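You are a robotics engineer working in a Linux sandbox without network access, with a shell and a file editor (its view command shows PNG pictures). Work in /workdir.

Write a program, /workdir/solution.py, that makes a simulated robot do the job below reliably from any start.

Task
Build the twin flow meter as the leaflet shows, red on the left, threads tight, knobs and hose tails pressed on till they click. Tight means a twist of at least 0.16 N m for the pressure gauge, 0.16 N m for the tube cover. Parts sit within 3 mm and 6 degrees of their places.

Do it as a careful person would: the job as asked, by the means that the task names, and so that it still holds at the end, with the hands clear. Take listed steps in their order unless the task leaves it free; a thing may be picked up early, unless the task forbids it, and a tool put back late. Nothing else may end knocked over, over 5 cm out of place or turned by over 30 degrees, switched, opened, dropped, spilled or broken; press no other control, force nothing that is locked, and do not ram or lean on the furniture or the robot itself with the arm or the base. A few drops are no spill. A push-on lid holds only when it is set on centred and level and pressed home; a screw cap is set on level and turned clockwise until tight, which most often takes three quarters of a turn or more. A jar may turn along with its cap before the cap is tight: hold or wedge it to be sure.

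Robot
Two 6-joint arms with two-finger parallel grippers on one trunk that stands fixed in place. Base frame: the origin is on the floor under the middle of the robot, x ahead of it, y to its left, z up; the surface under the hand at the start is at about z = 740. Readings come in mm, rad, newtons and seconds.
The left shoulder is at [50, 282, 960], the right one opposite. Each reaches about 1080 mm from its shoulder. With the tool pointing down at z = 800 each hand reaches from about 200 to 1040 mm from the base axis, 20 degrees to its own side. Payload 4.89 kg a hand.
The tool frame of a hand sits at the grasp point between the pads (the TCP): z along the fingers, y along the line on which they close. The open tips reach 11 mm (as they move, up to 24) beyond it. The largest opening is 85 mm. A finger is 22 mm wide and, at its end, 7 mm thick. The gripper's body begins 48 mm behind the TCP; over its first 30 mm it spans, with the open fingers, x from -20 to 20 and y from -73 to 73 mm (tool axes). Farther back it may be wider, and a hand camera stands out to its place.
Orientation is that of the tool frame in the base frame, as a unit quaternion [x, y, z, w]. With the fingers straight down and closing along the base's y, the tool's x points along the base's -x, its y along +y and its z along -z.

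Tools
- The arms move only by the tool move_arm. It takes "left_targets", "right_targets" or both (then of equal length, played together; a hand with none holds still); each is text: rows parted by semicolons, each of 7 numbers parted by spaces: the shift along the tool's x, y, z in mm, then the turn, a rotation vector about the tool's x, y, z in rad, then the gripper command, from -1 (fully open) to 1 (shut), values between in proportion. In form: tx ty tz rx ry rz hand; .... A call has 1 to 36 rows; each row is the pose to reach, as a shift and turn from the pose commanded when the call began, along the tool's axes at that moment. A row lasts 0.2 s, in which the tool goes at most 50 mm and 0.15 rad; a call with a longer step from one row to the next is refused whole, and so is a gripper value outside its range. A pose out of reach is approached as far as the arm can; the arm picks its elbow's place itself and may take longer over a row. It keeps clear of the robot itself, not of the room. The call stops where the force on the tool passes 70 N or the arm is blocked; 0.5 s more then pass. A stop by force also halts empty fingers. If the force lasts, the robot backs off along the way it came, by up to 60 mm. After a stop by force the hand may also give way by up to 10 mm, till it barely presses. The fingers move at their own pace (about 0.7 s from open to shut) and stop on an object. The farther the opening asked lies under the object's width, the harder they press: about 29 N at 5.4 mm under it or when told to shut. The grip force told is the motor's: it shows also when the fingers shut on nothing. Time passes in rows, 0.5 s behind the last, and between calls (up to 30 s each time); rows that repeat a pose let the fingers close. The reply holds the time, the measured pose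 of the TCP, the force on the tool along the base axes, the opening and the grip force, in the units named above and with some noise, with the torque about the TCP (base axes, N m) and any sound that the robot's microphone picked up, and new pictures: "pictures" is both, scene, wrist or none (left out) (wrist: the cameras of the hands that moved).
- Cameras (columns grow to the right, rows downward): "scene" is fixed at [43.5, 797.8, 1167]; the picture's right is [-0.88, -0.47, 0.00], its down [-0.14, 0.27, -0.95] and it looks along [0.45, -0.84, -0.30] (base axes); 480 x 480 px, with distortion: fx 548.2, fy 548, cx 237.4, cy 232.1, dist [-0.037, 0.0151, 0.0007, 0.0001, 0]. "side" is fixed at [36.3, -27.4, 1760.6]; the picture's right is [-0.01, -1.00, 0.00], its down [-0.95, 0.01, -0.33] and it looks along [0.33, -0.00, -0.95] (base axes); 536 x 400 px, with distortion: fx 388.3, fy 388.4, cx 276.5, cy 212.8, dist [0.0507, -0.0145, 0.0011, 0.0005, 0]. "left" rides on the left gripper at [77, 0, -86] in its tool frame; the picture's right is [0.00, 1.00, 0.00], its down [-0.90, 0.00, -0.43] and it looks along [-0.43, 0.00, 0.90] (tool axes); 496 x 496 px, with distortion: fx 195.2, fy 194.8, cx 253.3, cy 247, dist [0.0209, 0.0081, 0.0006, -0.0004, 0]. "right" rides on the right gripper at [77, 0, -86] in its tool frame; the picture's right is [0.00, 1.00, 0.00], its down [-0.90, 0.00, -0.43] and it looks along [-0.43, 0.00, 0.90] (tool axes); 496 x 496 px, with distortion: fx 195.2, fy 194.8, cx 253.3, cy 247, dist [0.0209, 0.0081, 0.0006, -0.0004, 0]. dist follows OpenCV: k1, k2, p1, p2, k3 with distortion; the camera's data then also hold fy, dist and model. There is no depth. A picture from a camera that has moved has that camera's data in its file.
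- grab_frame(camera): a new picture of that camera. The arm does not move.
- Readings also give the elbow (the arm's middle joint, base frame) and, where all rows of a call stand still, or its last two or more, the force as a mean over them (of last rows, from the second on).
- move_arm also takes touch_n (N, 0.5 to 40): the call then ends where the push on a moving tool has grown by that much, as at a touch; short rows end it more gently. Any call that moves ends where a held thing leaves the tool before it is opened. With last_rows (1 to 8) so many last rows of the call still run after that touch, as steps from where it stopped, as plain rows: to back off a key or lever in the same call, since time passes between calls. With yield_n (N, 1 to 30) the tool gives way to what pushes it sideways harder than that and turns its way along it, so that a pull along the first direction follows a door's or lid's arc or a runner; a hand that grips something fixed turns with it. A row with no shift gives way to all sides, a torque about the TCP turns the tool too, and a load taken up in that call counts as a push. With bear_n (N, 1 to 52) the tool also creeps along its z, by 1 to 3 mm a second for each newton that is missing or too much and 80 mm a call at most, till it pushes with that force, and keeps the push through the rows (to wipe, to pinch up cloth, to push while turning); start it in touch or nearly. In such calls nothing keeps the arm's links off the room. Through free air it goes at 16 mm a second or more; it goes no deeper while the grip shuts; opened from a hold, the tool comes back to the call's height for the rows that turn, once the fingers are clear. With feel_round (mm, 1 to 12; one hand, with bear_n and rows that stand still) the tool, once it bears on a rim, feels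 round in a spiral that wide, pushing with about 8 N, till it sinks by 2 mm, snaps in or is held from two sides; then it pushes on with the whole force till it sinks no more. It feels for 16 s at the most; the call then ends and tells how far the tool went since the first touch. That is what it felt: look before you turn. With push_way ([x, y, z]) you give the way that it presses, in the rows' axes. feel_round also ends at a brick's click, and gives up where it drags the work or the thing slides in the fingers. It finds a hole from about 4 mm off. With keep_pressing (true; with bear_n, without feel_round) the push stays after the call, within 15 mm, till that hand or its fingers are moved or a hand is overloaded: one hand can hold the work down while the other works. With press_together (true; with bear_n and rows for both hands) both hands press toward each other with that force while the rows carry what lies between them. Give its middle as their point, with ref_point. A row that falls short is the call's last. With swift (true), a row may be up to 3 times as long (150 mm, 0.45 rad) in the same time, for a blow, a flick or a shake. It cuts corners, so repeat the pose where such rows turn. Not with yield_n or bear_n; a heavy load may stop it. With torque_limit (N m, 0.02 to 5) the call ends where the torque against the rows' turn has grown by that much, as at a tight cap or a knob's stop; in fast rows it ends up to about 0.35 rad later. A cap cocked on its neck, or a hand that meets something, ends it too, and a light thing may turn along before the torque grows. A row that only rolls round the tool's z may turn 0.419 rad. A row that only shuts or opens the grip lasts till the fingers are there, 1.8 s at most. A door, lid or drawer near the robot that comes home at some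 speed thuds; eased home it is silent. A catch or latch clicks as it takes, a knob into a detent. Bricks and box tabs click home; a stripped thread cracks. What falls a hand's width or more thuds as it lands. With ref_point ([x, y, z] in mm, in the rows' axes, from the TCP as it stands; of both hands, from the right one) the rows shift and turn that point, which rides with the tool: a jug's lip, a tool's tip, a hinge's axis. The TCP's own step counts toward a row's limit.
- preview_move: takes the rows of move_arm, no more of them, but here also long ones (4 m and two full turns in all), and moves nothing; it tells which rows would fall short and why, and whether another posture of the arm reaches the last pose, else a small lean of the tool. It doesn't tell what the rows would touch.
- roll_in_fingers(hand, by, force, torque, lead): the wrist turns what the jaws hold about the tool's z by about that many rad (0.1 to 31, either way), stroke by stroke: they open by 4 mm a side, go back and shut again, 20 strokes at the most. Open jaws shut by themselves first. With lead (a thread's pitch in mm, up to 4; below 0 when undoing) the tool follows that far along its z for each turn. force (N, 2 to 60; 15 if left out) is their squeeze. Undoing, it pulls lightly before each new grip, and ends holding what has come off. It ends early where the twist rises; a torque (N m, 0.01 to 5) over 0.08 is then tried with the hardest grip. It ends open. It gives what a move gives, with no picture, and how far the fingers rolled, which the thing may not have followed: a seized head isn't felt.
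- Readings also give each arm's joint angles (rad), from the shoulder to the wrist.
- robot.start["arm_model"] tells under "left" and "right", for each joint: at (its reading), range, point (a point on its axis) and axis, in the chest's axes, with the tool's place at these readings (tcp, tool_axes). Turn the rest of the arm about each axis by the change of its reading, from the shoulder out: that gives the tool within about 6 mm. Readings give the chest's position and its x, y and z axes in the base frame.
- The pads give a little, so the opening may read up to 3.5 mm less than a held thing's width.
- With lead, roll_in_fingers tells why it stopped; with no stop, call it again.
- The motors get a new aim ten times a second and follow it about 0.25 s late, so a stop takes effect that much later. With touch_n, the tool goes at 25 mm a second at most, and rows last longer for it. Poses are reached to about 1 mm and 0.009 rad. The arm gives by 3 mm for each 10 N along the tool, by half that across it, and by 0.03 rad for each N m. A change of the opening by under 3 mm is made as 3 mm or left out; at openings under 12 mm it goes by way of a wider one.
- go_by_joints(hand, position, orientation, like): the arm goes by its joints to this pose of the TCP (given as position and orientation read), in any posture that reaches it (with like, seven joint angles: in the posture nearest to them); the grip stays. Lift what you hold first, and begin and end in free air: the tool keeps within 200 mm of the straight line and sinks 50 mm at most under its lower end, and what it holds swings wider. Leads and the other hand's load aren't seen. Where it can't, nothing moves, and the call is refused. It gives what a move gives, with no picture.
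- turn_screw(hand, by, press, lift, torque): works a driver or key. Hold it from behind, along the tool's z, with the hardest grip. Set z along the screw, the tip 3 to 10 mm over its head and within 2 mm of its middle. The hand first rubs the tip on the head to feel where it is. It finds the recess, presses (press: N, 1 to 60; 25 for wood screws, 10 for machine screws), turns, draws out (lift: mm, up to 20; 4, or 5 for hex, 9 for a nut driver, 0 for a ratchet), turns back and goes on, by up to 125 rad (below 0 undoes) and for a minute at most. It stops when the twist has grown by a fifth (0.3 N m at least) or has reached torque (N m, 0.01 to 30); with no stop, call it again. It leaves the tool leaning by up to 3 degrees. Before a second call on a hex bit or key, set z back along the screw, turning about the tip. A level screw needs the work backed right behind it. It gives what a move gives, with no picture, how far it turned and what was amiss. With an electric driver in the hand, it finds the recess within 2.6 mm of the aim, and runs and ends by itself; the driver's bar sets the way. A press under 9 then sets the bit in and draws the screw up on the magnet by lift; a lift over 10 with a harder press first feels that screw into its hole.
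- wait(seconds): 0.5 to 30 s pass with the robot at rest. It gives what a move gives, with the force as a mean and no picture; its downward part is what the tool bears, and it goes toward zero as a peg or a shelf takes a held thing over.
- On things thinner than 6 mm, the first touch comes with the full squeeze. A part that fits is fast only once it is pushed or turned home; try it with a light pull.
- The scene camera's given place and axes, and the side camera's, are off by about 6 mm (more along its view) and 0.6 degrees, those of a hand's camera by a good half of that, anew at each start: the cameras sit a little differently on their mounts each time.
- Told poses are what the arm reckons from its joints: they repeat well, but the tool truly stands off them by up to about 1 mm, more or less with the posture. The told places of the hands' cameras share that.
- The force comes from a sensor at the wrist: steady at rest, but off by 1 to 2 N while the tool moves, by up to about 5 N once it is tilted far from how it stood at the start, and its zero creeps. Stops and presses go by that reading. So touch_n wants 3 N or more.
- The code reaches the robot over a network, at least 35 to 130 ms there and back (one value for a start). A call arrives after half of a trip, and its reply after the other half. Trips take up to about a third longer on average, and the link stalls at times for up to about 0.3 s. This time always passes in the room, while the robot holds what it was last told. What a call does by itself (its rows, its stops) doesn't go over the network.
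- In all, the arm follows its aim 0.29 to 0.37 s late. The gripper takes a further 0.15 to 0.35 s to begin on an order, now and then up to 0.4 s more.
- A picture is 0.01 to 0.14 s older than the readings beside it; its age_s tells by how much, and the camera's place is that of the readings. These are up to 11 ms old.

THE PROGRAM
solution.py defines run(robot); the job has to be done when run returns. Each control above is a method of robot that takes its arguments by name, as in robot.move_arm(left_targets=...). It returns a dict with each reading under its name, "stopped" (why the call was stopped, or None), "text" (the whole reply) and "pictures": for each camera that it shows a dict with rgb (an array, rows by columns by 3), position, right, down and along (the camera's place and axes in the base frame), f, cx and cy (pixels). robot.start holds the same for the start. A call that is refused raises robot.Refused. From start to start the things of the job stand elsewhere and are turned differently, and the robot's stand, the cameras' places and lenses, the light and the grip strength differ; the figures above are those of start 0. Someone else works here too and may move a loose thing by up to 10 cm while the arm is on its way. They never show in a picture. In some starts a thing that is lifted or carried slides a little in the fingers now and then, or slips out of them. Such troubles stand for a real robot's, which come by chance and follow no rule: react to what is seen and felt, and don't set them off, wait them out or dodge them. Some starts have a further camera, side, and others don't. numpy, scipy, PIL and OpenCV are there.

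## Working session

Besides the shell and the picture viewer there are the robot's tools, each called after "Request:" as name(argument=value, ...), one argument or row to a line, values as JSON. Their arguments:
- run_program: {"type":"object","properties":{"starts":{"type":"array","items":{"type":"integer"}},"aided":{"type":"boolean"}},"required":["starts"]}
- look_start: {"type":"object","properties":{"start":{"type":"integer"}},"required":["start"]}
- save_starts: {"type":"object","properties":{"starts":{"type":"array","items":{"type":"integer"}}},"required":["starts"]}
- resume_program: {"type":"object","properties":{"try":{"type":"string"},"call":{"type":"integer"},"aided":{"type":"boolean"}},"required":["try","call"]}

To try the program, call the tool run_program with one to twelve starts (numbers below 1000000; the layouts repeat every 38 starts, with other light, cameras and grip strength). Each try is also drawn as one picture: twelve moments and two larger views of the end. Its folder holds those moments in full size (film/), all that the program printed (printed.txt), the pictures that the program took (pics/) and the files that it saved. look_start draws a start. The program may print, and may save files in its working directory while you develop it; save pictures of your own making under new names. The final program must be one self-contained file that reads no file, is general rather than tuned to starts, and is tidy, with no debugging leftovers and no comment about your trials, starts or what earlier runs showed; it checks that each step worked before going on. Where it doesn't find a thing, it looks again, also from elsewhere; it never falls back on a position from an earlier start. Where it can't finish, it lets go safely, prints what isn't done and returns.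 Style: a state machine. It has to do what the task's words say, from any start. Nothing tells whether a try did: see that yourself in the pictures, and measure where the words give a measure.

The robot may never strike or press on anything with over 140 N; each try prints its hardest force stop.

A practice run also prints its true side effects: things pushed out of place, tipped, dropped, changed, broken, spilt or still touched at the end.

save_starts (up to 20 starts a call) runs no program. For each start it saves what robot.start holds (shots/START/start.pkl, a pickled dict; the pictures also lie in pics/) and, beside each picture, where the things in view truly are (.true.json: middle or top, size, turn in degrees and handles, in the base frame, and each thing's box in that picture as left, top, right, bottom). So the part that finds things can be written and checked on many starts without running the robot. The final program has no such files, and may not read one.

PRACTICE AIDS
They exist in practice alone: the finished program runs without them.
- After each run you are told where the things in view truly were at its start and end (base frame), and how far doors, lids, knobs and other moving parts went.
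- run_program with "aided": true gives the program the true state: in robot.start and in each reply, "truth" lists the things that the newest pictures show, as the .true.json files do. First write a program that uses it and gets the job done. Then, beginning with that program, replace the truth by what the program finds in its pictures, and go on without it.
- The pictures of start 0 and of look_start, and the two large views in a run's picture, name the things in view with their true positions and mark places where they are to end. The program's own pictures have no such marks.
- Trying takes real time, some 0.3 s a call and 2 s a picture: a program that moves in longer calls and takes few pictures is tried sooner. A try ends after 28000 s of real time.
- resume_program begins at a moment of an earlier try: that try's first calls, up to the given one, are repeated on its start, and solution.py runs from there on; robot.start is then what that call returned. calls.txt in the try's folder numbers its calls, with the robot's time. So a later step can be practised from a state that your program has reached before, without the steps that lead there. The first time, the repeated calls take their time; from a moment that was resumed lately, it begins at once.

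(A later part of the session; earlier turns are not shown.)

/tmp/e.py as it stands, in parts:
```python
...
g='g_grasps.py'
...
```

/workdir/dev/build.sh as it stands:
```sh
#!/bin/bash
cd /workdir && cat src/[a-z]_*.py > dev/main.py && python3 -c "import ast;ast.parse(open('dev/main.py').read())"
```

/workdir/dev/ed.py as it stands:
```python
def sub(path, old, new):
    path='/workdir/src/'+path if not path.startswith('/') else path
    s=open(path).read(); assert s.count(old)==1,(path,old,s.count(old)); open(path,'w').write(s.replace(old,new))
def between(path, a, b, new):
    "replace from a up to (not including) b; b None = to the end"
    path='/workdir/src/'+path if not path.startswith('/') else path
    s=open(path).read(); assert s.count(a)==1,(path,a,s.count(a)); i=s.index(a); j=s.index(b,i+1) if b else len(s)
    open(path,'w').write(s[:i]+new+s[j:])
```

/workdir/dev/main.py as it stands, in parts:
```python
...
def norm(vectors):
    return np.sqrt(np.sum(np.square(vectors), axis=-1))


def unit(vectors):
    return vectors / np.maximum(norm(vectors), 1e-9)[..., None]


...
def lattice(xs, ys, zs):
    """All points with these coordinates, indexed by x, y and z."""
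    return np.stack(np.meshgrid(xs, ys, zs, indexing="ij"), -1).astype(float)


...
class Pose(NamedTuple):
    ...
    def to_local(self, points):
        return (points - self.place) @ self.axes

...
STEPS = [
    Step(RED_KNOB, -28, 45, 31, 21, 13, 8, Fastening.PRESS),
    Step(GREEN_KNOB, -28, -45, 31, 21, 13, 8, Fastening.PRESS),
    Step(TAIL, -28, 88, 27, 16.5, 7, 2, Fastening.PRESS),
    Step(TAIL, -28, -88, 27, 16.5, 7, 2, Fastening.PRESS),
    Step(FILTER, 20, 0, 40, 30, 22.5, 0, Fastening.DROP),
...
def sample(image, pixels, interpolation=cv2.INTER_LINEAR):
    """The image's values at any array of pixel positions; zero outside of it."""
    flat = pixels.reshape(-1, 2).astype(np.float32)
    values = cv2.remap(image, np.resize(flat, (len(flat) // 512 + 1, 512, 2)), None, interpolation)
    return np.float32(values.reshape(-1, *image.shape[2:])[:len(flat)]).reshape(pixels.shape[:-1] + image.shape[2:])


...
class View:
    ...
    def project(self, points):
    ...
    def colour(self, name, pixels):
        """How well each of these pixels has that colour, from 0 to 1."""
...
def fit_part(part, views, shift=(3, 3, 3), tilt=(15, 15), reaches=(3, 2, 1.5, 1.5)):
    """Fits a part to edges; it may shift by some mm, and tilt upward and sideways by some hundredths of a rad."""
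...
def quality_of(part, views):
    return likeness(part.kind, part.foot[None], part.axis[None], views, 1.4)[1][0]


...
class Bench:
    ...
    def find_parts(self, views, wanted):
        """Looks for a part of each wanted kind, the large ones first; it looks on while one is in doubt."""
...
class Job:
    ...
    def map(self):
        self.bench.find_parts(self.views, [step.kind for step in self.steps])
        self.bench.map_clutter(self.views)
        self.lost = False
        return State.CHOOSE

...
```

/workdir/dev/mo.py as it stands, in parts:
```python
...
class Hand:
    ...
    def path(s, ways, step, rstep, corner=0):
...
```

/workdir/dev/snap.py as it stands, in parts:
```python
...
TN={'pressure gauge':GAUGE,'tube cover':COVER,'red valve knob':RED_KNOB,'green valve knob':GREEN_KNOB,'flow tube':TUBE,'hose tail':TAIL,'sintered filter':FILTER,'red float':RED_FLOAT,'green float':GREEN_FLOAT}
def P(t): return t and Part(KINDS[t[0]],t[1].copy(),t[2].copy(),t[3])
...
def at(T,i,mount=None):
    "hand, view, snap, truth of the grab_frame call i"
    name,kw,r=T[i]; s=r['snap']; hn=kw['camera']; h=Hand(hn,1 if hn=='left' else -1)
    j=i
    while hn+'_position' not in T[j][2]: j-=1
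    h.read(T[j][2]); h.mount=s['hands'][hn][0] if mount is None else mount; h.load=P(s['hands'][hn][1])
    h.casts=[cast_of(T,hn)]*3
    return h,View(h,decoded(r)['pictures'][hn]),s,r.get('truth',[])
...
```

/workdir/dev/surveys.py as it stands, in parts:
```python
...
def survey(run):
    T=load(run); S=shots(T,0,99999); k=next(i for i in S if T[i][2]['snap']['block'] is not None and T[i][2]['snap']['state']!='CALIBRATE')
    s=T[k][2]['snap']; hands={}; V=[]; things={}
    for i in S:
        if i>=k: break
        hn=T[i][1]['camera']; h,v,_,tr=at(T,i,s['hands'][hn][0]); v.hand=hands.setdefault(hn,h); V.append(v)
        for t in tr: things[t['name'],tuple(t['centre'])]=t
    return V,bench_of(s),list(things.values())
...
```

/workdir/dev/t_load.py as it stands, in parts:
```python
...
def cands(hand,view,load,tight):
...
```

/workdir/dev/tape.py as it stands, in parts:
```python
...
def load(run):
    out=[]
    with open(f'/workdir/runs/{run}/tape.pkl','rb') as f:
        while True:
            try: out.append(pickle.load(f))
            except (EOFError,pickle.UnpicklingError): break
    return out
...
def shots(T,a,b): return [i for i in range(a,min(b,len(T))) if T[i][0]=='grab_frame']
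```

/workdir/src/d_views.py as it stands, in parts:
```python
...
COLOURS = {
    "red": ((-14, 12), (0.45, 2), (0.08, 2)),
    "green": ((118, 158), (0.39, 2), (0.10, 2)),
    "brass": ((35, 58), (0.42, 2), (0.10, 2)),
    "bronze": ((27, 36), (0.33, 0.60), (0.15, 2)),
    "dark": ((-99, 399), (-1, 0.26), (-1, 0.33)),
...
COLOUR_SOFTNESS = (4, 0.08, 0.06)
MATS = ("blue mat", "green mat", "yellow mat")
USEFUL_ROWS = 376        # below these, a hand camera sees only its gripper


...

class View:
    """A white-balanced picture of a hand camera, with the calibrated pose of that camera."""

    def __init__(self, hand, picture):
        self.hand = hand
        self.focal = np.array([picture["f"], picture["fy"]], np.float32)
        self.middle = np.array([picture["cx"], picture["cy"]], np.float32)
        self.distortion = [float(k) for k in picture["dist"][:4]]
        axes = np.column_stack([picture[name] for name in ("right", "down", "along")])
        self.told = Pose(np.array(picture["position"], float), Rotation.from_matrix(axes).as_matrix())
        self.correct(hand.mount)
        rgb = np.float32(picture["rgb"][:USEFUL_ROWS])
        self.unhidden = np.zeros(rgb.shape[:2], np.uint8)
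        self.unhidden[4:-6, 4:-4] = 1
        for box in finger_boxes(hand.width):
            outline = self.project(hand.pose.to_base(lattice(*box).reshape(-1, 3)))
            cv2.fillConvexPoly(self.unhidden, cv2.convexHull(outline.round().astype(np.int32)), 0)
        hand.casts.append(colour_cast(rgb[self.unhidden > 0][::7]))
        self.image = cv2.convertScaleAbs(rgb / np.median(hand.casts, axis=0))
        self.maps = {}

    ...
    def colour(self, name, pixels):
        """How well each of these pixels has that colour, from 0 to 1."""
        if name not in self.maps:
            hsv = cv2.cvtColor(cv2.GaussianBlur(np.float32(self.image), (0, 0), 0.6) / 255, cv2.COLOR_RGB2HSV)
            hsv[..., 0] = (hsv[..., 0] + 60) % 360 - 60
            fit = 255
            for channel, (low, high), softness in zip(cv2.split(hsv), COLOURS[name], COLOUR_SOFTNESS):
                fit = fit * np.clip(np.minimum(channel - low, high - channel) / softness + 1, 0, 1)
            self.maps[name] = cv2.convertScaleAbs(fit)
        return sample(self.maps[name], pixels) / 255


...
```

```bash
cd /workdir && export OMP_NUM_THREADS=1 OPENBLAS_NUM_THREADS=1 && bash dev/build.sh && cat > /tmp/t1.py <<'E'
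import sys,glob; sys.path.insert(0,'/workdir/dev')
from snap import *
ims=[]
for run in sorted(glob.glob('/workdir/runs/01[346]_start*')):
    run=run.split('/')[-1]
    try: T=load(run)
    except Exception as e: continue
    out=[]
    for i in shots(T,0,9999):
        s=T[i][2].get('snap')
        if not s or s['state']!='INSPECT' or not s['part'] or s['part'][0]!='flow tube': continue
        h,v,s,tr=at(T,i); p=P(s['part'])
        f=fit_part(p,[v])
        hsv=cv2.cvtColor(np.float32(v.image)/255,cv2.COLOR_RGB2HSV)
        tw=unit((v.place-p.at(19))*[1,1,0]); px=v.project(p.at(19)+9*tw)
        c=sample(hsv,px[None])[0]
        blue=v.colour('blue mat',lattice(np.arange(0,496,4),np.arange(0,370,4),[0])[...,0,:2])>0.8
        bv=np.median(sample(hsv,lattice(np.arange(0,496,4),np.arange(0,370,4),[0])[...,0,:2])[blue][:,2])
        out.append('q%.2f/%.2f S%.2f V%.2f b%.2f'%(quality_of(p,[v]),f.quality,c[1],c[2],bv))
    print(run,' | '.join(out[:6]),flush=True)
E
python3 /tmp/t1.py
```

```text
013_start43 q0.47/0.51 S0.04 V0.41 b0.53 | q0.59/0.59 S0.04 V0.48 b0.55 | q0.24/0.31 S0.02 V0.44 b0.47 | q0.36/0.31 S0.03 V0.43 b0.51 | q0.53/0.51 S0.04 V0.28 b0.54 | q0.61/0.60 S0.05 V0.36 b0.56
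013_start46 q0.48/0.44 S0.03 V0.43 b0.47 | q0.47/0.46 S0.03 V0.45 b0.49 | q0.52/0.53 S0.00 V0.50 b0.51 | q0.54/0.57 S0.06 V0.45 b0.56 | q0.50/0.52 S0.05 V0.53 b0.60 | q0.65/0.65 S0.05 V0.39 b0.57
013_start47 q0.24/0.21 S0.07 V0.34 b0.45 | q0.58/0.54 S0.02 V0.24 b0.55 | q0.49/0.43 S0.11 V0.23 b0.51 | q0.60/0.54 S0.03 V0.31 b0.52 | q0.06/0.04 S0.03 V0.34 b0.42 | q0.29/0.30 S0.15 V0.28 b0.44
013_start49 q0.59/0.59 S0.05 V0.44 b0.56 | q0.61/0.62 S0.01 V0.33 b0.55 | q0.45/0.46 S0.02 V0.30 b0.50 | q0.56/0.54 S0.16 V0.43 b0.50 | q0.51/0.51 S0.01 V0.45 b0.55 | q0.47/0.54 S0.05 V0.32 b0.52
013_start52 
013_start55 
013_start67 
013_start75 q0.69/0.60 S0.02 V0.36 b0.54 | q0.59/0.57 S0.02 V0.48 b0.53 | q0.51/0.43 S0.08 V0.34 b0.51 | q0.52/0.51 S0.02 V0.37 b0.56 | q0.56/0.55 S0.02 V0.56 b0.55 | q0.64/0.64 S0.04 V0.41 b0.51
014_start107 
014_start108 q0.59/0.56 S0.01 V0.57 b0.61 | q0.56/0.55 S0.03 V0.61 b0.55 | q0.67/0.70 S0.03 V0.56 b0.57 | q0.61/0.63 S0.02 V0.55 b0.55 | q0.57/0.51 S0.02 V0.51 b0.65 | q0.54/0.48 S0.01 V0.65 b0.68
014_start89 
014_start92 
014_start94 q0.34/0.35 S0.18 V0.29 b0.45 | q0.59/0.62 S0.03 V0.26 b0.62 | q0.53/0.59 S0.07 V0.28 b0.60 | q0.50/0.53 S0.02 V0.53 b0.61 | q0.67/0.67 S0.02 V0.55 b0.59 | q0.64/0.64 S0.07 V0.41 b0.59
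014_start95 
014_start96 q0.60/0.59 S0.04 V0.36 b0.51 | q0.61/0.54 S0.05 V0.24 b0.53 | q0.56/0.57 S0.03 V0.28 b0.55 | q0.58/0.55 S0.04 V0.30 b0.54 | q0.56/0.53 S0.03 V0.44 b0.54 | q0.58/0.57 S0.01 V0.34 b0.49
014_start97 q0.64/0.65 S0.03 V0.59 b0.57 | q0.62/0.61 S0.02 V0.68 b0.70 | q0.58/0.59 S0.02 V0.63 b0.64 | q0.38/0.38 S0.02 V0.46 b0.49 | q0.49/0.47 S0.03 V0.44 b0.63 | q0.61/0.63 S0.06 V0.39 b0.59
014_start98 q0.09/0.11 S0.04 V0.46 b0.41 | q0.17/0.20 S0.03 V0.29 b0.43 | q0.55/0.56 S0.03 V0.36 b0.47 | q0.11/0.13 S0.02 V0.46 b0.43 | q0.21/0.26 S0.02 V0.41 b0.43 | q0.44/0.42 S0.04 V0.44 b0.53
014_start99 q0.56/0.60 S0.05 V0.40 b0.52 | q0.55/0.50 S0.05 V0.27 b0.58 | q0.61/0.61 S0.02 V0.33 b0.58 | q0.44/0.47 S0.02 V0.42 b0.55 | q0.55/0.50 S0.06 V0.46 b0.55 | q0.62/0.61 S0.04 V0.35 b0.56
016_start176 q0.30/0.26 S0.04 V0.45 b0.46 | q0.21/0.21 S0.02 V0.46 b0.44 | q0.26/0.24 S0.04 V0.41 b0.45 | q0.45/0.44 S0.01 V0.49 b0.46 | q0.44/0.41 S0.02 V0.53 b0.45 | q0.01/0.01 S0.05 V0.44 b0.42
016_start177 q0.60/0.59 S0.07 V0.41 b0.55 | q0.61/0.64 S0.02 V0.33 b0.59 | q0.63/0.56 S0.07 V0.28 b0.53 | q0.54/0.53 S0.05 V0.34 b0.59 | q0.51/0.47 S0.06 V0.40 b0.49 | q0.66/0.67 S0.13 V0.29 b0.54
016_start178 q0.62/0.61 S0.02 V0.53 b0.55 | q0.57/0.58 S0.01 V0.42 b0.55 | q0.62/0.60 S0.01 V0.54 b0.53 | q0.46/0.45 S0.08 V0.42 b0.52 | q0.55/0.47 S0.09 V0.28 b0.60 | q0.44/0.61 S0.15 V0.30 b0.55
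016_start179 q0.12/0.11 S0.02 V0.45 b0.42 | q0.27/0.27 S0.04 V0.33 b0.42 | q0.11/0.10 S0.02 V0.40 b0.40 | q0.34/0.34 S0.02 V0.36 b0.43 | q0.23/0.26 S0.04 V0.40 b0.41 | q0.70/0.69 S0.01 V0.58 b0.54
016_start180 q0.47/0.47 S0.02 V0.40 b0.45 | q0.67/0.67 S0.04 V0.42 b0.52 | q0.65/0.66 S0.02 V0.55 b0.53 | q0.60/0.56 S0.07 V0.38 b0.56 | q0.55/0.64 S0.05 V0.72 b0.61 | q0.57/0.63 S0.07 V0.50 b0.53
016_start182 q0.61/0.62 S0.03 V0.50 b0.60 | q0.47/0.50 S0.02 V0.37 b0.65 | q0.57/0.52 S0.01 V0.35 b0.62 | q0.59/0.60 S0.07 V0.51 b0.57 | q0.47/0.49 S0.02 V0.56 b0.64 | q0.53/0.56 S0.02 V0.43 b0.59
016_start183 q0.46/0.38 S0.04 V0.48 b0.54 | q0.59/0.59 S0.03 V0.62 b0.58 | q0.42/0.48 S0.02 V0.50 b0.52 | q0.64/0.63 S0.03 V0.60 b0.65 | q0.56/0.53 S0.03 V0.40 b0.69 | q0.66/0.65 S0.04 V0.43 b0.65
016_start185 q0.69/0.67 S0.03 V0.57 b0.58 | q0.62/0.63 S0.08 V0.46 b0.62 | q0.62/0.63 S0.03 V0.56 b0.55 | q0.31/0.29 S0.02 V0.48 b0.49 | q0.56/0.49 S0.01 V0.44 b0.54 | q0.47/0.39 S0.05 V0.40 b0.49
016_start186 q0.62/0.57 S0.02 V0.62 b0.59 | q0.56/0.55 S0.02 V0.44 b0.60 | q0.66/0.68 S0.00 V0.53 b0.58 | q0.38/0.39 S0.04 V0.45 b0.51 | q0.56/0.56 S0.05 V0.31 b0.54 | q0.37/0.41 S0.08 V0.31 b0.48
016_start188 q0.27/0.25 S0.02 V0.42 b0.43 | q0.47/0.36 S0.02 V0.35 b0.51 | q0.49/0.47 S0.02 V0.45 b0.50 | q0.42/0.42 S0.03 V0.44 b0.49 | q0.47/0.40 S0.03 V0.42 b0.49 | q0.36/0.36 S0.05 V0.37 b0.46
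```

```bash
cd /workdir && export OMP_NUM_THREADS=1 OPENBLAS_NUM_THREADS=1 && cp -r src /tmp/src_before8 && python3 - <<'E'
import sys; sys.path.insert(0,'dev')
from ed import *
sub('d_views.py','''MATS = ("blue mat", "green mat", "yellow mat")
''','''MATS = ("blue mat", "green mat", "yellow mat")
MAT_BRIGHTNESS = 140     # pictures that show the blue mat darker than this are brightened
''')
sub('d_views.py','''class View:
    """A white-balanced''','''def colour_map(image, name):
    """How well each pixel has the named colour, from 0 to 255."""
    hsv = cv2.cvtColor(cv2.GaussianBlur(np.float32(image), (0, 0), 0.6) / 255, cv2.COLOR_RGB2HSV)
    hsv[..., 0] = (hsv[..., 0] + 60) % 360 - 60
    fit = 255
    for channel, (low, high), softness in zip(cv2.split(hsv), COLOURS[name], COLOUR_SOFTNESS):
        fit = fit * np.clip(np.minimum(channel - low, high - channel) / softness + 1, 0, 1)
    return cv2.convertScaleAbs(fit)


def brightened(rgb):
    """Makes up for the short exposure of a picture with much white in it."""
    mat = rgb[::3, ::3].max(2)[colour_map(rgb[::3, ::3], "blue mat") > 200]
    return cv2.convertScaleAbs(rgb, alpha=np.clip(MAT_BRIGHTNESS / np.median(mat), 1, 1.4) if len(mat) > 500 else 1)


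class View:
    """A white-balanced''')
sub('d_views.py','self.image = cv2.convertScaleAbs(rgb / np.median(hand.casts, axis=0))','self.image = brightened(rgb / np.median(hand.casts, axis=0))')
between('d_views.py','''            hsv = cv2.cvtColor(cv2.GaussianBlur(np.float32(self.image)''','''        return sample(self.maps[name], pixels) / 255''','''            self.maps[name] = colour_map(self.image, name)
''')
E
bash dev/build.sh; python3 /tmp/t1.py | cut -c1-200 | grep -v '^[0-9a-z_]* $'; cat dev/t_find.py
```

```text
013_start43 q0.50/0.55 S0.04 V0.42 b0.55 | q0.60/0.60 S0.04 V0.49 b0.55 | q0.61/0.62 S0.02 V0.52 b0.55 | q0.49/0.49 S0.03 V0.47 b0.55 | q0.56/0.54 S0.05 V0.29 b0.55 | q0.61/0.60 S0.05 V0.36 b0.56
013_start46 q0.62/0.60 S0.03 V0.50 b0.55 | q0.63/0.63 S0.03 V0.50 b0.55 | q0.62/0.63 S0.01 V0.55 b0.55 | q0.54/0.57 S0.06 V0.45 b0.56 | q0.50/0.52 S0.05 V0.53 b0.60 | q0.65/0.65 S0.05 V0.39 b0.57
013_start47 q0.56/0.51 S0.06 V0.42 b0.55 | q0.58/0.54 S0.02 V0.24 b0.55 | q0.59/0.50 S0.12 V0.25 b0.55 | q0.61/0.59 S0.04 V0.33 b0.55 | q0.55/0.49 S0.02 V0.44 b0.55 | q0.63/0.56 S0.15 V0.35 b0.55
013_start49 q0.59/0.59 S0.05 V0.44 b0.56 | q0.61/0.62 S0.01 V0.33 b0.55 | q0.61/0.62 S0.01 V0.33 b0.55 | q0.55/0.62 S0.16 V0.47 b0.55 | q0.51/0.51 S0.01 V0.45 b0.55 | q0.50/0.61 S0.04 V0.34 b0.55
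013_start75 q0.68/0.61 S0.02 V0.37 b0.55 | q0.61/0.60 S0.03 V0.50 b0.55 | q0.58/0.51 S0.09 V0.37 b0.55 | q0.52/0.51 S0.02 V0.37 b0.56 | q0.55/0.55 S0.01 V0.57 b0.55 | q0.64/0.63 S0.03 V0.44 b0.55
014_start108 q0.59/0.56 S0.01 V0.57 b0.61 | q0.56/0.55 S0.03 V0.61 b0.55 | q0.67/0.70 S0.03 V0.56 b0.57 | q0.61/0.63 S0.03 V0.55 b0.55 | q0.57/0.51 S0.02 V0.51 b0.65 | q0.54/0.48 S0.01 V0.65 b0.68
014_start94 q0.54/0.58 S0.18 V0.35 b0.55 | q0.59/0.62 S0.03 V0.26 b0.62 | q0.53/0.59 S0.07 V0.28 b0.60 | q0.50/0.53 S0.02 V0.53 b0.61 | q0.67/0.67 S0.02 V0.55 b0.59 | q0.64/0.64 S0.07 V0.41 b0.59
014_start96 q0.57/0.57 S0.03 V0.38 b0.55 | q0.61/0.54 S0.05 V0.25 b0.55 | q0.56/0.57 S0.03 V0.28 b0.55 | q0.59/0.56 S0.05 V0.31 b0.55 | q0.60/0.57 S0.03 V0.45 b0.55 | q0.67/0.66 S0.02 V0.37 b0.55
014_start97 q0.64/0.65 S0.03 V0.59 b0.57 | q0.62/0.61 S0.02 V0.68 b0.70 | q0.58/0.59 S0.02 V0.63 b0.64 | q0.59/0.58 S0.02 V0.51 b0.55 | q0.49/0.47 S0.03 V0.44 b0.63 | q0.61/0.63 S0.06 V0.39 b0.59
014_start98 q0.60/0.61 S0.04 V0.61 b0.55 | q0.64/0.65 S0.03 V0.37 b0.55 | q0.60/0.60 S0.03 V0.41 b0.55 | q0.62/0.62 S0.02 V0.58 b0.55 | q0.57/0.57 S0.02 V0.53 b0.55 | q0.51/0.50 S0.04 V0.46 b0.55
014_start99 q0.59/0.62 S0.05 V0.42 b0.55 | q0.55/0.50 S0.05 V0.27 b0.58 | q0.61/0.61 S0.02 V0.33 b0.58 | q0.44/0.47 S0.02 V0.42 b0.55 | q0.55/0.50 S0.05 V0.46 b0.55 | q0.62/0.61 S0.04 V0.35 b0.56
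016_start176 q0.65/0.61 S0.03 V0.54 b0.55 | q0.65/0.65 S0.03 V0.58 b0.55 | q0.64/0.63 S0.04 V0.51 b0.55 | q0.71/0.70 S0.01 V0.59 b0.55 | q0.62/0.63 S0.01 V0.64 b0.55 | q0.49/0.50 S0.05 V0.57 b0.55
016_start177 q0.60/0.59 S0.07 V0.41 b0.55 | q0.61/0.64 S0.02 V0.33 b0.59 | q0.62/0.58 S0.07 V0.29 b0.55 | q0.54/0.53 S0.05 V0.34 b0.59 | q0.63/0.64 S0.06 V0.45 b0.55 | q0.65/0.65 S0.14 V0.29 b0.55
016_start178 q0.62/0.61 S0.02 V0.53 b0.55 | q0.57/0.58 S0.01 V0.42 b0.55 | q0.65/0.62 S0.02 V0.57 b0.55 | q0.54/0.53 S0.08 V0.44 b0.55 | q0.55/0.47 S0.09 V0.28 b0.60 | q0.44/0.61 S0.15 V0.31 b0.55
016_start179 q0.68/0.67 S0.02 V0.59 b0.55 | q0.59/0.60 S0.04 V0.44 b0.55 | q0.58/0.59 S0.02 V0.55 b0.55 | q0.64/0.64 S0.02 V0.47 b0.55 | q0.49/0.53 S0.04 V0.54 b0.55 | q0.70/0.70 S0.02 V0.59 b0.55
016_start180 q0.63/0.63 S0.01 V0.48 b0.55 | q0.67/0.67 S0.05 V0.44 b0.55 | q0.61/0.62 S0.02 V0.58 b0.55 | q0.60/0.56 S0.07 V0.38 b0.56 | q0.55/0.64 S0.05 V0.72 b0.61 | q0.58/0.65 S0.08 V0.51 b0.55
016_start182 q0.61/0.62 S0.03 V0.50 b0.60 | q0.47/0.50 S0.02 V0.37 b0.65 | q0.57/0.52 S0.01 V0.35 b0.62 | q0.59/0.60 S0.07 V0.51 b0.57 | q0.47/0.49 S0.02 V0.56 b0.64 | q0.53/0.56 S0.02 V0.43 b0.59
016_start183 q0.49/0.41 S0.03 V0.48 b0.55 | q0.59/0.59 S0.03 V0.62 b0.58 | q0.50/0.53 S0.01 V0.52 b0.55 | q0.64/0.63 S0.03 V0.60 b0.65 | q0.56/0.53 S0.03 V0.40 b0.69 | q0.66/0.65 S0.04 V0.43 b0.65
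016_start185 q0.69/0.67 S0.03 V0.57 b0.58 | q0.62/0.63 S0.08 V0.46 b0.62 | q0.62/0.63 S0.03 V0.56 b0.55 | q0.55/0.53 S0.02 V0.54 b0.55 | q0.61/0.53 S0.02 V0.45 b0.55 | q0.63/0.53 S0.06 V0.44 b0.55
016_start186 q0.62/0.57 S0.02 V0.62 b0.59 | q0.56/0.55 S0.02 V0.44 b0.60 | q0.66/0.68 S0.00 V0.53 b0.58 | q0.58/0.56 S0.04 V0.49 b0.55 | q0.56/0.58 S0.06 V0.32 b0.55 | q0.55/0.58 S0.08 V0.35 b0.55
016_start188 q0.65/0.65 S0.01 V0.54 b0.55 | q0.60/0.49 S0.03 V0.38 b0.55 | q0.64/0.64 S0.02 V0.49 b0.55 | q0.61/0.62 S0.03 V0.49 b0.55 | q0.62/0.55 S0.03 V0.48 b0.55 | q0.59/0.58 S0.05 V0.44 b0.55
import sys,time; sys.path.insert(0,'/workdir/dev')
from data import *; from main import *
import main
from vw import sheet
K={'pressure gauge':GAUGE,'tube cover':COVER,'red valve knob':RED_KNOB,'green valve knob':GREEN_KNOB,'flow tube':TUBE,'hose tail':TAIL,'sintered filter':FILTER,'red float':RED_FLOAT,'green float':GREEN_FLOAT}
ALL=[RED_KNOB,GREEN_KNOB,TAIL,TAIL,FILTER,GAUGE,TUBE,TUBE,RED_FLOAT,GREEN_FLOAT,COVER,COVER]
def crop(p,v,size=160,dots=True):
    o=part_outline(p,v); px=v.project(o.points); c=(px.min(0)+px.max(0))/2; w=max(np.ptp(px,axis=0).max()*0.75,14); k=size/(2*w)
    A=np.array([[k,0,size/2-k*c[0]],[0,k,size/2-k*c[1]]]); im=cv2.warpAffine(np.clip(v.image,0,255).astype(np.uint8),A,(size,size),flags=cv2.INTER_CUBIC)
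    for q,wt in zip(px,o.weights):
        if wt>0 and dots: cv2.circle(im,tuple(np.round(A@[*q,1]).astype(int)),1,(255,0,255),-1)
    return im
def run(r):
    d=load(r); O=d['trueO']; V=d['views']('survey','roll'); t0=time.process_time()
    block=block_pose(np.array([*O,0])); B=Bench(block,find_mat(V,block))
    cands=[]; un=B.credit
    def spy(p):
        u=un(p); p.score=u+p.kind.least_quality
        if all(p is not c for c in cands): cands.append(p)
        return u
    B.credit=spy; B.find_parts(V,ALL); del B.credit; t1=time.process_time(); B.map_clutter(V); t2=time.process_time()
    pickle.dump((B.block,B.mat,[(p.kind.name,p.foot,p.axis,p.quality) for p in B.loose],B.clutter),open('/tmp/bench_%d.pkl'%d['start'],'wb'))
    out=[]; ims=[]; lab=[]; rows=[]
    for name,kind in K.items():
        T=[t for t in d['parts'] if t['name']==name]; good=[]
        for t in T:
            c=np.array(t['centre']); near=[p for p in B.loose if p.kind is kind and norm(p.middle-c)<14]
            if near: p=near[0]; e=norm(p.middle-c); dl=abs(p.lean-t['tilt']); good.append((p.quality,e,dl))
            else: good.append((0,99,99)); out.append(name+' MISS')
            if near and (e>4.5 or dl>12): out.append('%s q%.2f e%.1f l%.0f'%(name,p.quality,e,dl)); ims.append(crop(p,nearest_views(V,p.middle,1)[0])); lab.append('%d %.2f'%(d['start'],p.quality))
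        bad=sorted([p for p in cands if p.kind is kind and all(norm(p.middle-t['centre'])>=14 for t in T)],key=lambda p:-p.score); bq=max(bad[0].score,0) if bad else 0
        if bad and bq>min(g[0] for g in good)-0.1: out.append('%s %.2f x%.2f%s l%.0f'%(name,min(g[0] for g in good),bq,(bad[0].middle-O).round().astype(int).tolist(),bad[0].lean)); ims.append(crop(bad[0],nearest_views(V,bad[0].middle,1)[0])); lab.append('%d x%.2f'%(d['start'],bq))
        rows+=[(kind.name,*g,bq) for g in good]
    return d['start'],(round(t1-t0),round(t2-t1)),out,ims,lab,rows
if __name__=='__main__':
    from multiprocessing import Pool
    cv2.setNumThreads(1)
    R=Pool(2).map(run,sys.argv[1:] or RUNS,1)
    for r in R: print(*r[:2],' | '.join(r[2]))
    rows=sum((r[5] for r in R),[])
    for k in K.values():
        a=np.array([r[1:] for r in rows if r[0]==k.name]); print('%-12s q min %.2f med %.2f e med %.1f lean med %.1f false max %.2f med %.2f'%(k.name,a[:,0].min(),np.median(a[:,0]),np.median(a[:,1]),np.median(a[:,2]),a[:,3].max(),np.median(a[:,3])))
    ims=sum((r[3] for r in R),[])[:60]
    if ims: sheet(ims,8,'/tmp/a.png',sum((r[4] for r in R),[]))
```

```bash
cd /workdir && export OMP_NUM_THREADS=1 OPENBLAS_NUM_THREADS=1 && cat > dev/t_find2.py <<'E'
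"""finder on the first survey of taped runs"""
import sys,time,glob; sys.path.insert(0,'/workdir/dev')
from surveys import *
ALL=[s.kind for s in STEPS]
def run(r):
    try: V,B,things=survey(r)
    except Exception as e: return r,None,[repr(e)],[]
    t0=time.process_time(); cands=[]; un=B.credit
    def spy(p):
        u=un(p); p.score=u+p.kind.least_quality
        if all(p is not c for c in cands): cands.append(p)
        return u
    B.mounted=[]; B.credit=spy; B.find_parts(V,ALL); del B.credit; t1=time.process_time(); out=[]; rows=[]
    for name,kind in TN.items():
        T=[t for t in things if t['name']==name]; good=[]
        for t in T:
            c=np.array(t['centre']); near=[p for p in B.loose if p.kind is kind and norm(p.middle-c)<14]
            if near: p=near[0]; e=norm(p.middle-c); dl=abs(p.lean-t['tilt']); dl=min(dl,abs(180-p.lean-t['tilt'])) if kind.symmetric else dl; good.append((p.quality,e,dl))
            else: good.append((0,99,99)); out.append(name+' MISS')
            if near and (e>4.5 or dl>12): out.append('%s q%.2f e%.1f l%.0f'%(name,p.quality,e,dl))
        if not good: continue
        bad=sorted([p for p in cands if p.kind is kind and all(norm(p.middle-t['centre'])>=14 for t in T)],key=lambda p:-p.score); bq=max(bad[0].score,0) if bad else 0
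        if bad and bq>min(g[0] for g in good)-0.1: out.append('%s %.2f x%.2f%s l%.0f'%(name,min(g[0] for g in good),bq,B.mat.to_local(bad[0].middle).round().astype(int).tolist(),bad[0].lean))
        rows+=[(kind.name,*g,bq) for g in good]
    return r,round(t1-t0),out,rows
if __name__=='__main__':
    from multiprocessing import Pool
    cv2.setNumThreads(1)
    runs=sys.argv[1:] or [p.split('/')[-1] for p in sorted(glob.glob('/workdir/runs/01[346]_start*'))]
    R=Pool(2).map(run,runs,1)
    for r in R: print(*r[:2],' | '.join(r[2]))
    rows=sum((r[3] for r in R),[])
    for k in TN.values():
        a=np.array([r[1:] for r in rows if r[0]==k.name]); print('%-12s q min %.2f med %.2f e med %.1f lean med %.1f false max %.2f med %.2f'%(k.name,a[:,0].min(),np.median(a[:,0]),np.median(a[:,1]),np.median(a[:,2]),a[:,3].max(),np.median(a[:,3])))
E
time python3 dev/t_find2.py
```

```text
013_start43 13 
013_start46 12 
013_start47 14 hose tail 0.59 x0.50[-76, 320, 23] l12
013_start49 13 tube cover 0.36 x0.28[-118, 32, 9] l87
013_start52 12 hose tail 0.60 x0.54[-76, 317, 30] l10
013_start55 12 
013_start67 14 
013_start75 13 hose tail 0.57 x0.55[-75, 315, 29] l13
014_start107 13 tube cover 0.41 x0.38[-8, 237, 16] l92
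014_start108 14 
014_start89 14 
014_start92 13 
014_start94 14 tube cover 0.38 x0.56[32, 193, 23] l88
014_start95 14 tube cover 0.42 x0.56[28, -119, 26] l87
014_start96 13 hose tail 0.65 x0.55[-76, 320, 22] l9
014_start97 13 tube cover 0.29 x0.32[-118, 52, 6] l91
014_start98 13 tube cover 0.40 x0.43[20, -159, 19] l91
014_start99 13 hose tail 0.57 x0.52[-75, 320, 23] l9
016_start176 12 
016_start177 13 red float q0.93 e2.3 l16
016_start178 13 
016_start179 13 
016_start180 12 
016_start182 12 tube cover 0.37 x0.40[98, 221, 22] l84
016_start183 15 hose tail 0.63 x0.56[-75, 316, 29] l12
016_start185 13 
016_start186 13 
016_start188 12 
gauge        q min 0.63 med 0.73 e med 1.0 lean med 0.0 false max 0.29 med 0.20
tube cover   q min 0.29 med 0.55 e med 1.2 lean med 0.4 false max 0.56 med 0.25
red knob     q min 0.82 med 0.94 e med 1.2 lean med 0.0 false max 0.45 med 0.00
green knob   q min 0.78 med 0.92 e med 1.2 lean med 0.0 false max 0.56 med 0.00
flow tube    q min 0.64 med 0.70 e med 0.9 lean med 0.0 false max 0.49 med 0.46
hose tail    q min 0.55 med 0.70 e med 1.0 lean med 0.0 false max 0.56 med 0.52
filter       q min 0.54 med 0.67 e med 1.2 lean med 0.0 false max 0.54 med 0.00
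red float    q min 0.45 med 0.74 e med 1.2 lean med 0.0 false max 0.47 med 0.00
green float  q min 0.60 med 0.86 e med 0.9 lean med 0.0 false max 0.52 med 0.00
real	3m17.995s
user	6m30.952s
sys	0m1.387s
```

```bash
cd /workdir && export OMP_NUM_THREADS=1 OPENBLAS_NUM_THREADS=1 && cat dev/layouts.py; python3 dev/layouts.py | cut -c1-260
```

```text
import json,glob,numpy as np
NAMES={'red valve knob':'Kr','green valve knob':'Kg','hose tail':'T','sintered filter':'F','pressure gauge':'G','flow tube':'U','red float':'Fr','green float':'Fg','tube cover':'C'}
def layout(s):
    T={}
    for f in glob.glob(f'/workdir/shots/{s}/pics/*.true.json'):
        for t in json.load(open(f))['things']: T[(t['name'],tuple(t['centre']))]=t
    T=list(T.values())
    u=[t['centre'] for t in T if t['name']=='flow tube'][0]
    O=np.array([u[0]-128,u[1]-110 if (u[1]-110)%50==0 else u[1]+110,786.])
    return O,T
if __name__=='__main__':
  for s in range(38):
    O,T=layout(s); out=[]
    for n,k in NAMES.items():
        for t in T:
            if t['name']==n and k!='U':
                c=np.array(t['centre'])-O
                out.append('%s(%d,%d,%d%s)'%(k,c[0],c[1],t['centre'][2]-740,'' if t['tilt']==0 else ' t%d y%d'%(t['tilt'],t['yaw'])))
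    print(s,O[:2].astype(int).tolist(),' '.join(out))
0 [320, -50] Kr(-3,-159,19) Kg(-82,58,19) T(34,146,18 t90 y136) T(117,-46,18 t90 y-70) F(-22,216,9) G(131,54,31) Fg(-58,170,19) C(120,175,61) C(-85,-18,28 t90 y26)
1 [370, 100] Kr(-94,-82,15 t34 y178) Kg(-97,108,14 t27 y-138) T(6,156,18 t90 y51) T(28,-148,18 t90 y112) F(-91,48,9) G(128,-53,31) Fr(-75,-45,19) Fg(87,305,19) C(120,175,61) C(120,-175,61)
2 [320, 50] Kr(-24,-166,19) Kg(-9,137,19) T(58,218,14 t92 y151) T(38,-160,18 t90 y-23) F(53,171,19) G(117,-34,31) Fr(-96,-113,9) Fg(-88,216,9) C(120,175,61) C(120,-175,61)
3 [370, 0] Kr(-18,-187,19) Kg(-68,162,19) T(149,181,18 t90 y87) T(21,-135,18 t90 y169) F(-13,161,19) G(125,-50,31) Fr(-83,-188,19) Fg(-9,224,9) C(63,189,28 t90 y134) C(77,-174,29 t91 y-125)
4 [370, 0] Kr(-99,-196,9) Kg(-95,72,14 t32 y-74) T(82,163,18 t90 y109) T(29,-159,18 t90 y62) F(-11,172,19) G(122,-24,31) Fr(-25,-133,19) Fg(82,214,9) C(-64,193,28 t90 y-104) C(120,-175,61)
5 [370, 0] Kr(-108,-124,13 t90 y-88) Kg(-40,254,19) T(65,225,17 t100 y-90) T(37,-152,18 t90 y-52) F(90,169,19) G(113,-29,31) Fr(-97,-218,9) Fg(-73,142,19) C(-4,147,29 t91 y161) C(120,-175,61)
6 [320, -100] Kr(-96,-89,14 t35 y82) Kg(-6,149,19) T(82,163,18 t90 y100) T(114,-219,14 t92 y-16) F(68,-162,19) G(107,16,28 t44 y15) Fr(-99,24,9) Fg(12,218,9) C(-52,264,29 t91 y44) C(-16,-175,29 t91 y-43)
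7 [320, 0] Kr(-101,-139,9) Kg(-67,235,19) T(60,143,35) T(33,-153,18 t90 y159) F(24,146,19) G(125,0,35) Fr(-73,11,19) Fg(148,-47,19) C(120,175,61) C(120,-175,61)
8 [420, 0] Kr(-81,-118,19) Kg(-108,245,13 t86 y71) T(45,126,18 t90 y7) T(49,-171,18 t90 y8) F(-84,-216,5 t90 y-2) G(120,-36,31) Fr(97,51,19) Fg(85,319,19) C(68,198,29 t91 y-66) C(138,-203,29 t91 y47)
9 [470, 50] Kr(20,-140,19) Kg(6,143,19) T(56,201,18 t90 y53) T(60,-143,35) F(-30,-216,5 t90 y3) G(124,-37,31) Fr(-37,-157,19) Fg(-99,2,9) C(-58,182,28 t90 y-111) C(120,-175,61)
10 [370, 50] Kr(-47,-142,19) Kg(-83,237,19) T(52,217,14 t92 y-170) T(60,-143,35) F(-92,-44,9) G(125,0,35) Fr(140,-217,5 t90 y-2) Fg(-105,-5,5 t90 y92) C(-21,154,29 t91 y-38) C(15,-192,29 t91 y0)
11 [320, -50] Kr(-29,-154,19) Kg(-99,197,9) T(10,165,18 t90 y-40) T(32,-160,18 t90 y-81) F(-46,140,19) G(107,-22,28 t45 y-61) Fr(-69,-12,19) Fg(92,63,19) C(120,175,61) C(120,-175,61)
12 [420, 100] Kr(-26,-182,19) Kg(-85,219,14 t29 y-116) T(91,158,18 t90 y-13) T(40,-196,18 t90 y-35) F(-75,30,19) G(133,-57,31) Fr(-108,-215,9) Fg(-75,73,19) C(-48,152,29 t91 y-20) C(120,-175,61)
13 [420, 0] Kr(-47,-162,19) Kg(-49,185,19) T(27,193,18 t90 y-69) T(112,-52,18 t90 y-72) F(53,-163,19) G(125,0,35) Fr(9,-146,19) Fg(57,275,19) C(120,175,61) C(144,-259,28 t90 y6)
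14 [320, 0] Kr(-96,-83,14 t28 y-146) Kg(-97,144,14 t32 y144) T(60,170,18 t90 y28) T(93,-97,18 t90 y-63) F(89,217,5 t90 y174) G(125,0,35) Fr(72,-155,19) Fg(147,215,9) C(120,175,61) C(-56,-162,29 t91 y163)
15 [420, 50] Kr(-92,-220,14 t29 y-105) Kg(-85,157,19) T(-9,140,18 t90 y30) T(41,-168,18 t90 y1) F(-105,18,9) G(115,49,31) Fr(-21,-212,9) Fg(49,191,19) C(-59,245,28 t92 y151) C(120,-175,61)
16 [320, 0] Kr(-82,-80,19) Kg(-84,235,19) T(-39,158,18 t90 y-105) T(105,-73,18 t90 y127) F(121,-144,19) G(125,0,35) Fr(-106,-142,9) Fg(17,317,19) C(120,175,61) C(-7,-160,29 t91 y34)
17 [470, -50] Kr(-79,-65,19) Kg(-105,107,13 t86 y81) T(60,143,35) T(93,-108,18 t90 y56) F(-32,-153,19) G(118,-41,31) Fr(41,-166,19) Fg(145,231,19) C(60,216,29 t91 y-89) C(120,-175,61)
18 [370, 0] Kr(-55,-193,19) Kg(-94,131,15 t33 y165) T(85,163,18 t90 y-85) T(32,-160,18 t90 y-110) F(78,-148,19) G(125,0,35) Fr(-21,124,19) Fg(-89,222,9) C(-10,165,29 t91 y-159) C(120,-175,61)
19 [470, -50] Kr(-74,-183,19) Kg(-98,72,14 t28 y-58) T(-39,159,18 t90 y-18) T(33,-147,18 t90 y-110) F(-19,-130,19) G(117,52,31) Fr(-99,8,5 t90 y89) Fg(-100,208,5 t90 y83) C(120,175,61) C(95,-203,29 t91 y-68)
20 [370, 50] Kr(-30,-148,19) Kg(-51,149,19) T(126,151,18 t90 y152) T(41,-218,14 t92 y-14) F(-91,30,9) G(117,-55,31) Fr(45,-135,19) Fg(-92,202,9) C(7,218,24 t91 y98) C(120,-175,61)
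21 [370, -100] Kr(-33,-164,19) Kg(-48,220,15 t34 y-126) T(22,164,18 t90 y117) T(105,-38,18 t90 y8) F(-96,-105,9) G(-51,156,31) Fr(42,-144,19) Fg(-74,67,19) C(120,175,61) C(120,-175,61)
22 [320, -50] Kr(-98,-229,14 t25 y-1) Kg(-66,158,19) T(84,70,18 t90 y-94) T(32,-169,18 t90 y-149) F(133,-60,19) G(13,193,31) Fr(-75,-110,19) Fg(-96,211,9) C(120,175,61) C(-20,-191,28 t91 y121)
23 [320, 0] Kr(-80,-158,19) Kg(-72,220,14 t33 y-64) T(60,143,35) T(26,-147,18 t90 y-128) F(-24,-133,19) G(115,-24,31) Fr(-99,10,5 t90 y89) Fg(-98,-88,9) C(120,175,61) C(120,-175,61)
24 [320, -50] Kr(-95,-149,14 t33 y152) Kg(-96,164,14 t29 y-80) T(100,160,18 t90 y-35) T(2,-165,18 t90 y0) F(-99,-9,9) G(125,0,35) Fr(90,-65,19) Fg(-6,141,19) C(-71,245,29 t91 y-79) C(120,-175,61)
25 [370, 0] Kr(13,-160,19) Kg(-2,199,19) T(60,143,35) T(96,-61,18 t90 y-57) F(-102,-146,9) G(125,0,35) Fr(-72,-214,5 t90 y-174) Fg(15,130,19) C(120,175,61) C(88,-190,28 t91 y174)
26 [320, -50] Kr(67,-201,19) Kg(-97,188,14 t26 y52) T(-29,184,18 t90 y6) T(29,-145,18 t90 y174) F(35,157,19) G(125,0,35) Fr(-78,-80,19) Fg(119,53,19) C(120,175,61) C(120,-175,61)
27 [320, -50] Kr(-94,-116,15 t35 y-146) Kg(-61,174,19) T(123,67,18 t90 y154) T(103,-160,19 t90 y145) F(-91,-14,9) G(125,0,35) Fr(-92,-169,9) Fg(-9,219,5 t90 y-178) C(-82,237,28 t90 y67) C(-27,-195,29 t91 y13)
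28 [370, 50] Kr(-36,-155,19) Kg(-94,181,15 t35 y76) T(62,257,18 t90 y17) T(111,-62,18 t90 y26) F(104,-142,19) G(125,0,35) Fr(-88,-219,9) Fg(121,65,19) C(120,175,61) C(41,-188,29 t91 y102)
29 [320, -50] Kr(32,-148,19) Kg(-79,220,14 t30 y-54) T(13,146,18 t90 y-85) T(105,-140,18 t90 y-28) F(-27,224,9) G(121,-25,31) Fr(-99,21,9) Fg(78,218,5 t90 y3) C(120,175,61) C(-86,-89,28 t80 y119)
30 [370, -100] Kr(-83,-109,19) Kg(-46,166,19) T(115,68,18 t90 y-2) T(59,-201,18 t90 y-121) F(131,-61,19) G(125,0,35) Fr(-30,-148,19) C(52,192,28 t90 y-58) C(120,-175,61)
31 [420, -50] Kr(-24,-150,19) Kg(-22,193,19) T(46,220,9 t90 y79) T(67,-176,18 t90 y64) F(127,31,19) G(-90,83,21 t24 y12) Fr(139,-248,19) Fg(109,146,19) C(116,212,28 t91 y66) C(120,-175,61)
32 [420, 50] Kr(-97,-49,14 t27 y58) Kg(-5,170,19) T(40,247,18 t90 y116) T(21,-147,18 t90 y4) F(-97,-175,5 t90 y94) G(125,29,31) Fr(33,-192,19) Fg(-98,110,5 t90 y89) C(-85,218,23 t89 y-90) C(130,-214,29 t91 y-127)
33 [420, -50] Kr(-10,-189,19) Kg(-49,142,19) T(60,143,35) T(22,-141,18 t90 y168) F(-9,139,19) G(126,29,31) Fr(-107,-73,9) Fg(129,149,19) C(64,225,29 t91 y-65) C(94,-197,29 t91 y-52)
34 [370, 0] Kr(-96,-219,9) Kg(-39,159,19) T(118,32,18 t90 y38) T(19,-151,18 t90 y1) F(12,309,19) G(49,175,31) Fr(93,-135,19) Fg(-92,-16,9) C(120,175,61) C(142,-265,29 t91 y56)
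35 [320, -50] Kr(-66,-143,19) Kg(-78,162,19) T(28,150,18 t90 y-83) T(135,-224,14 t92 y-15) F(44,265,19) G(125,0,35) Fr(99,-52,19) Fg(-73,4,19) C(34,200,29 t91 y-177) C(67,-187,28 t90 y51)
36 [370, 100] Kr(-98,-108,9) Kg(-63,194,19) T(40,214,9 t90 y-79) T(47,-162,18 t90 y-26) F(-41,143,19) G(110,25,31) Fr(-71,-23,19) Fg(13,293,19) C(100,200,28 t90 y-65) C(-55,-188,28 t90 y110)
37 [470, 50] Kr(-81,-176,19) Kg(-83,120,19) T(35,148,18 t90 y101) T(143,-164,18 t90 y-70) F(-19,-180,19) G(-55,215,25 t35 y53) Fr(-42,-135,19) Fg(18,310,19) C(56,215,29 t91 y-42) C(134,-37,29 t91 y-136)
```

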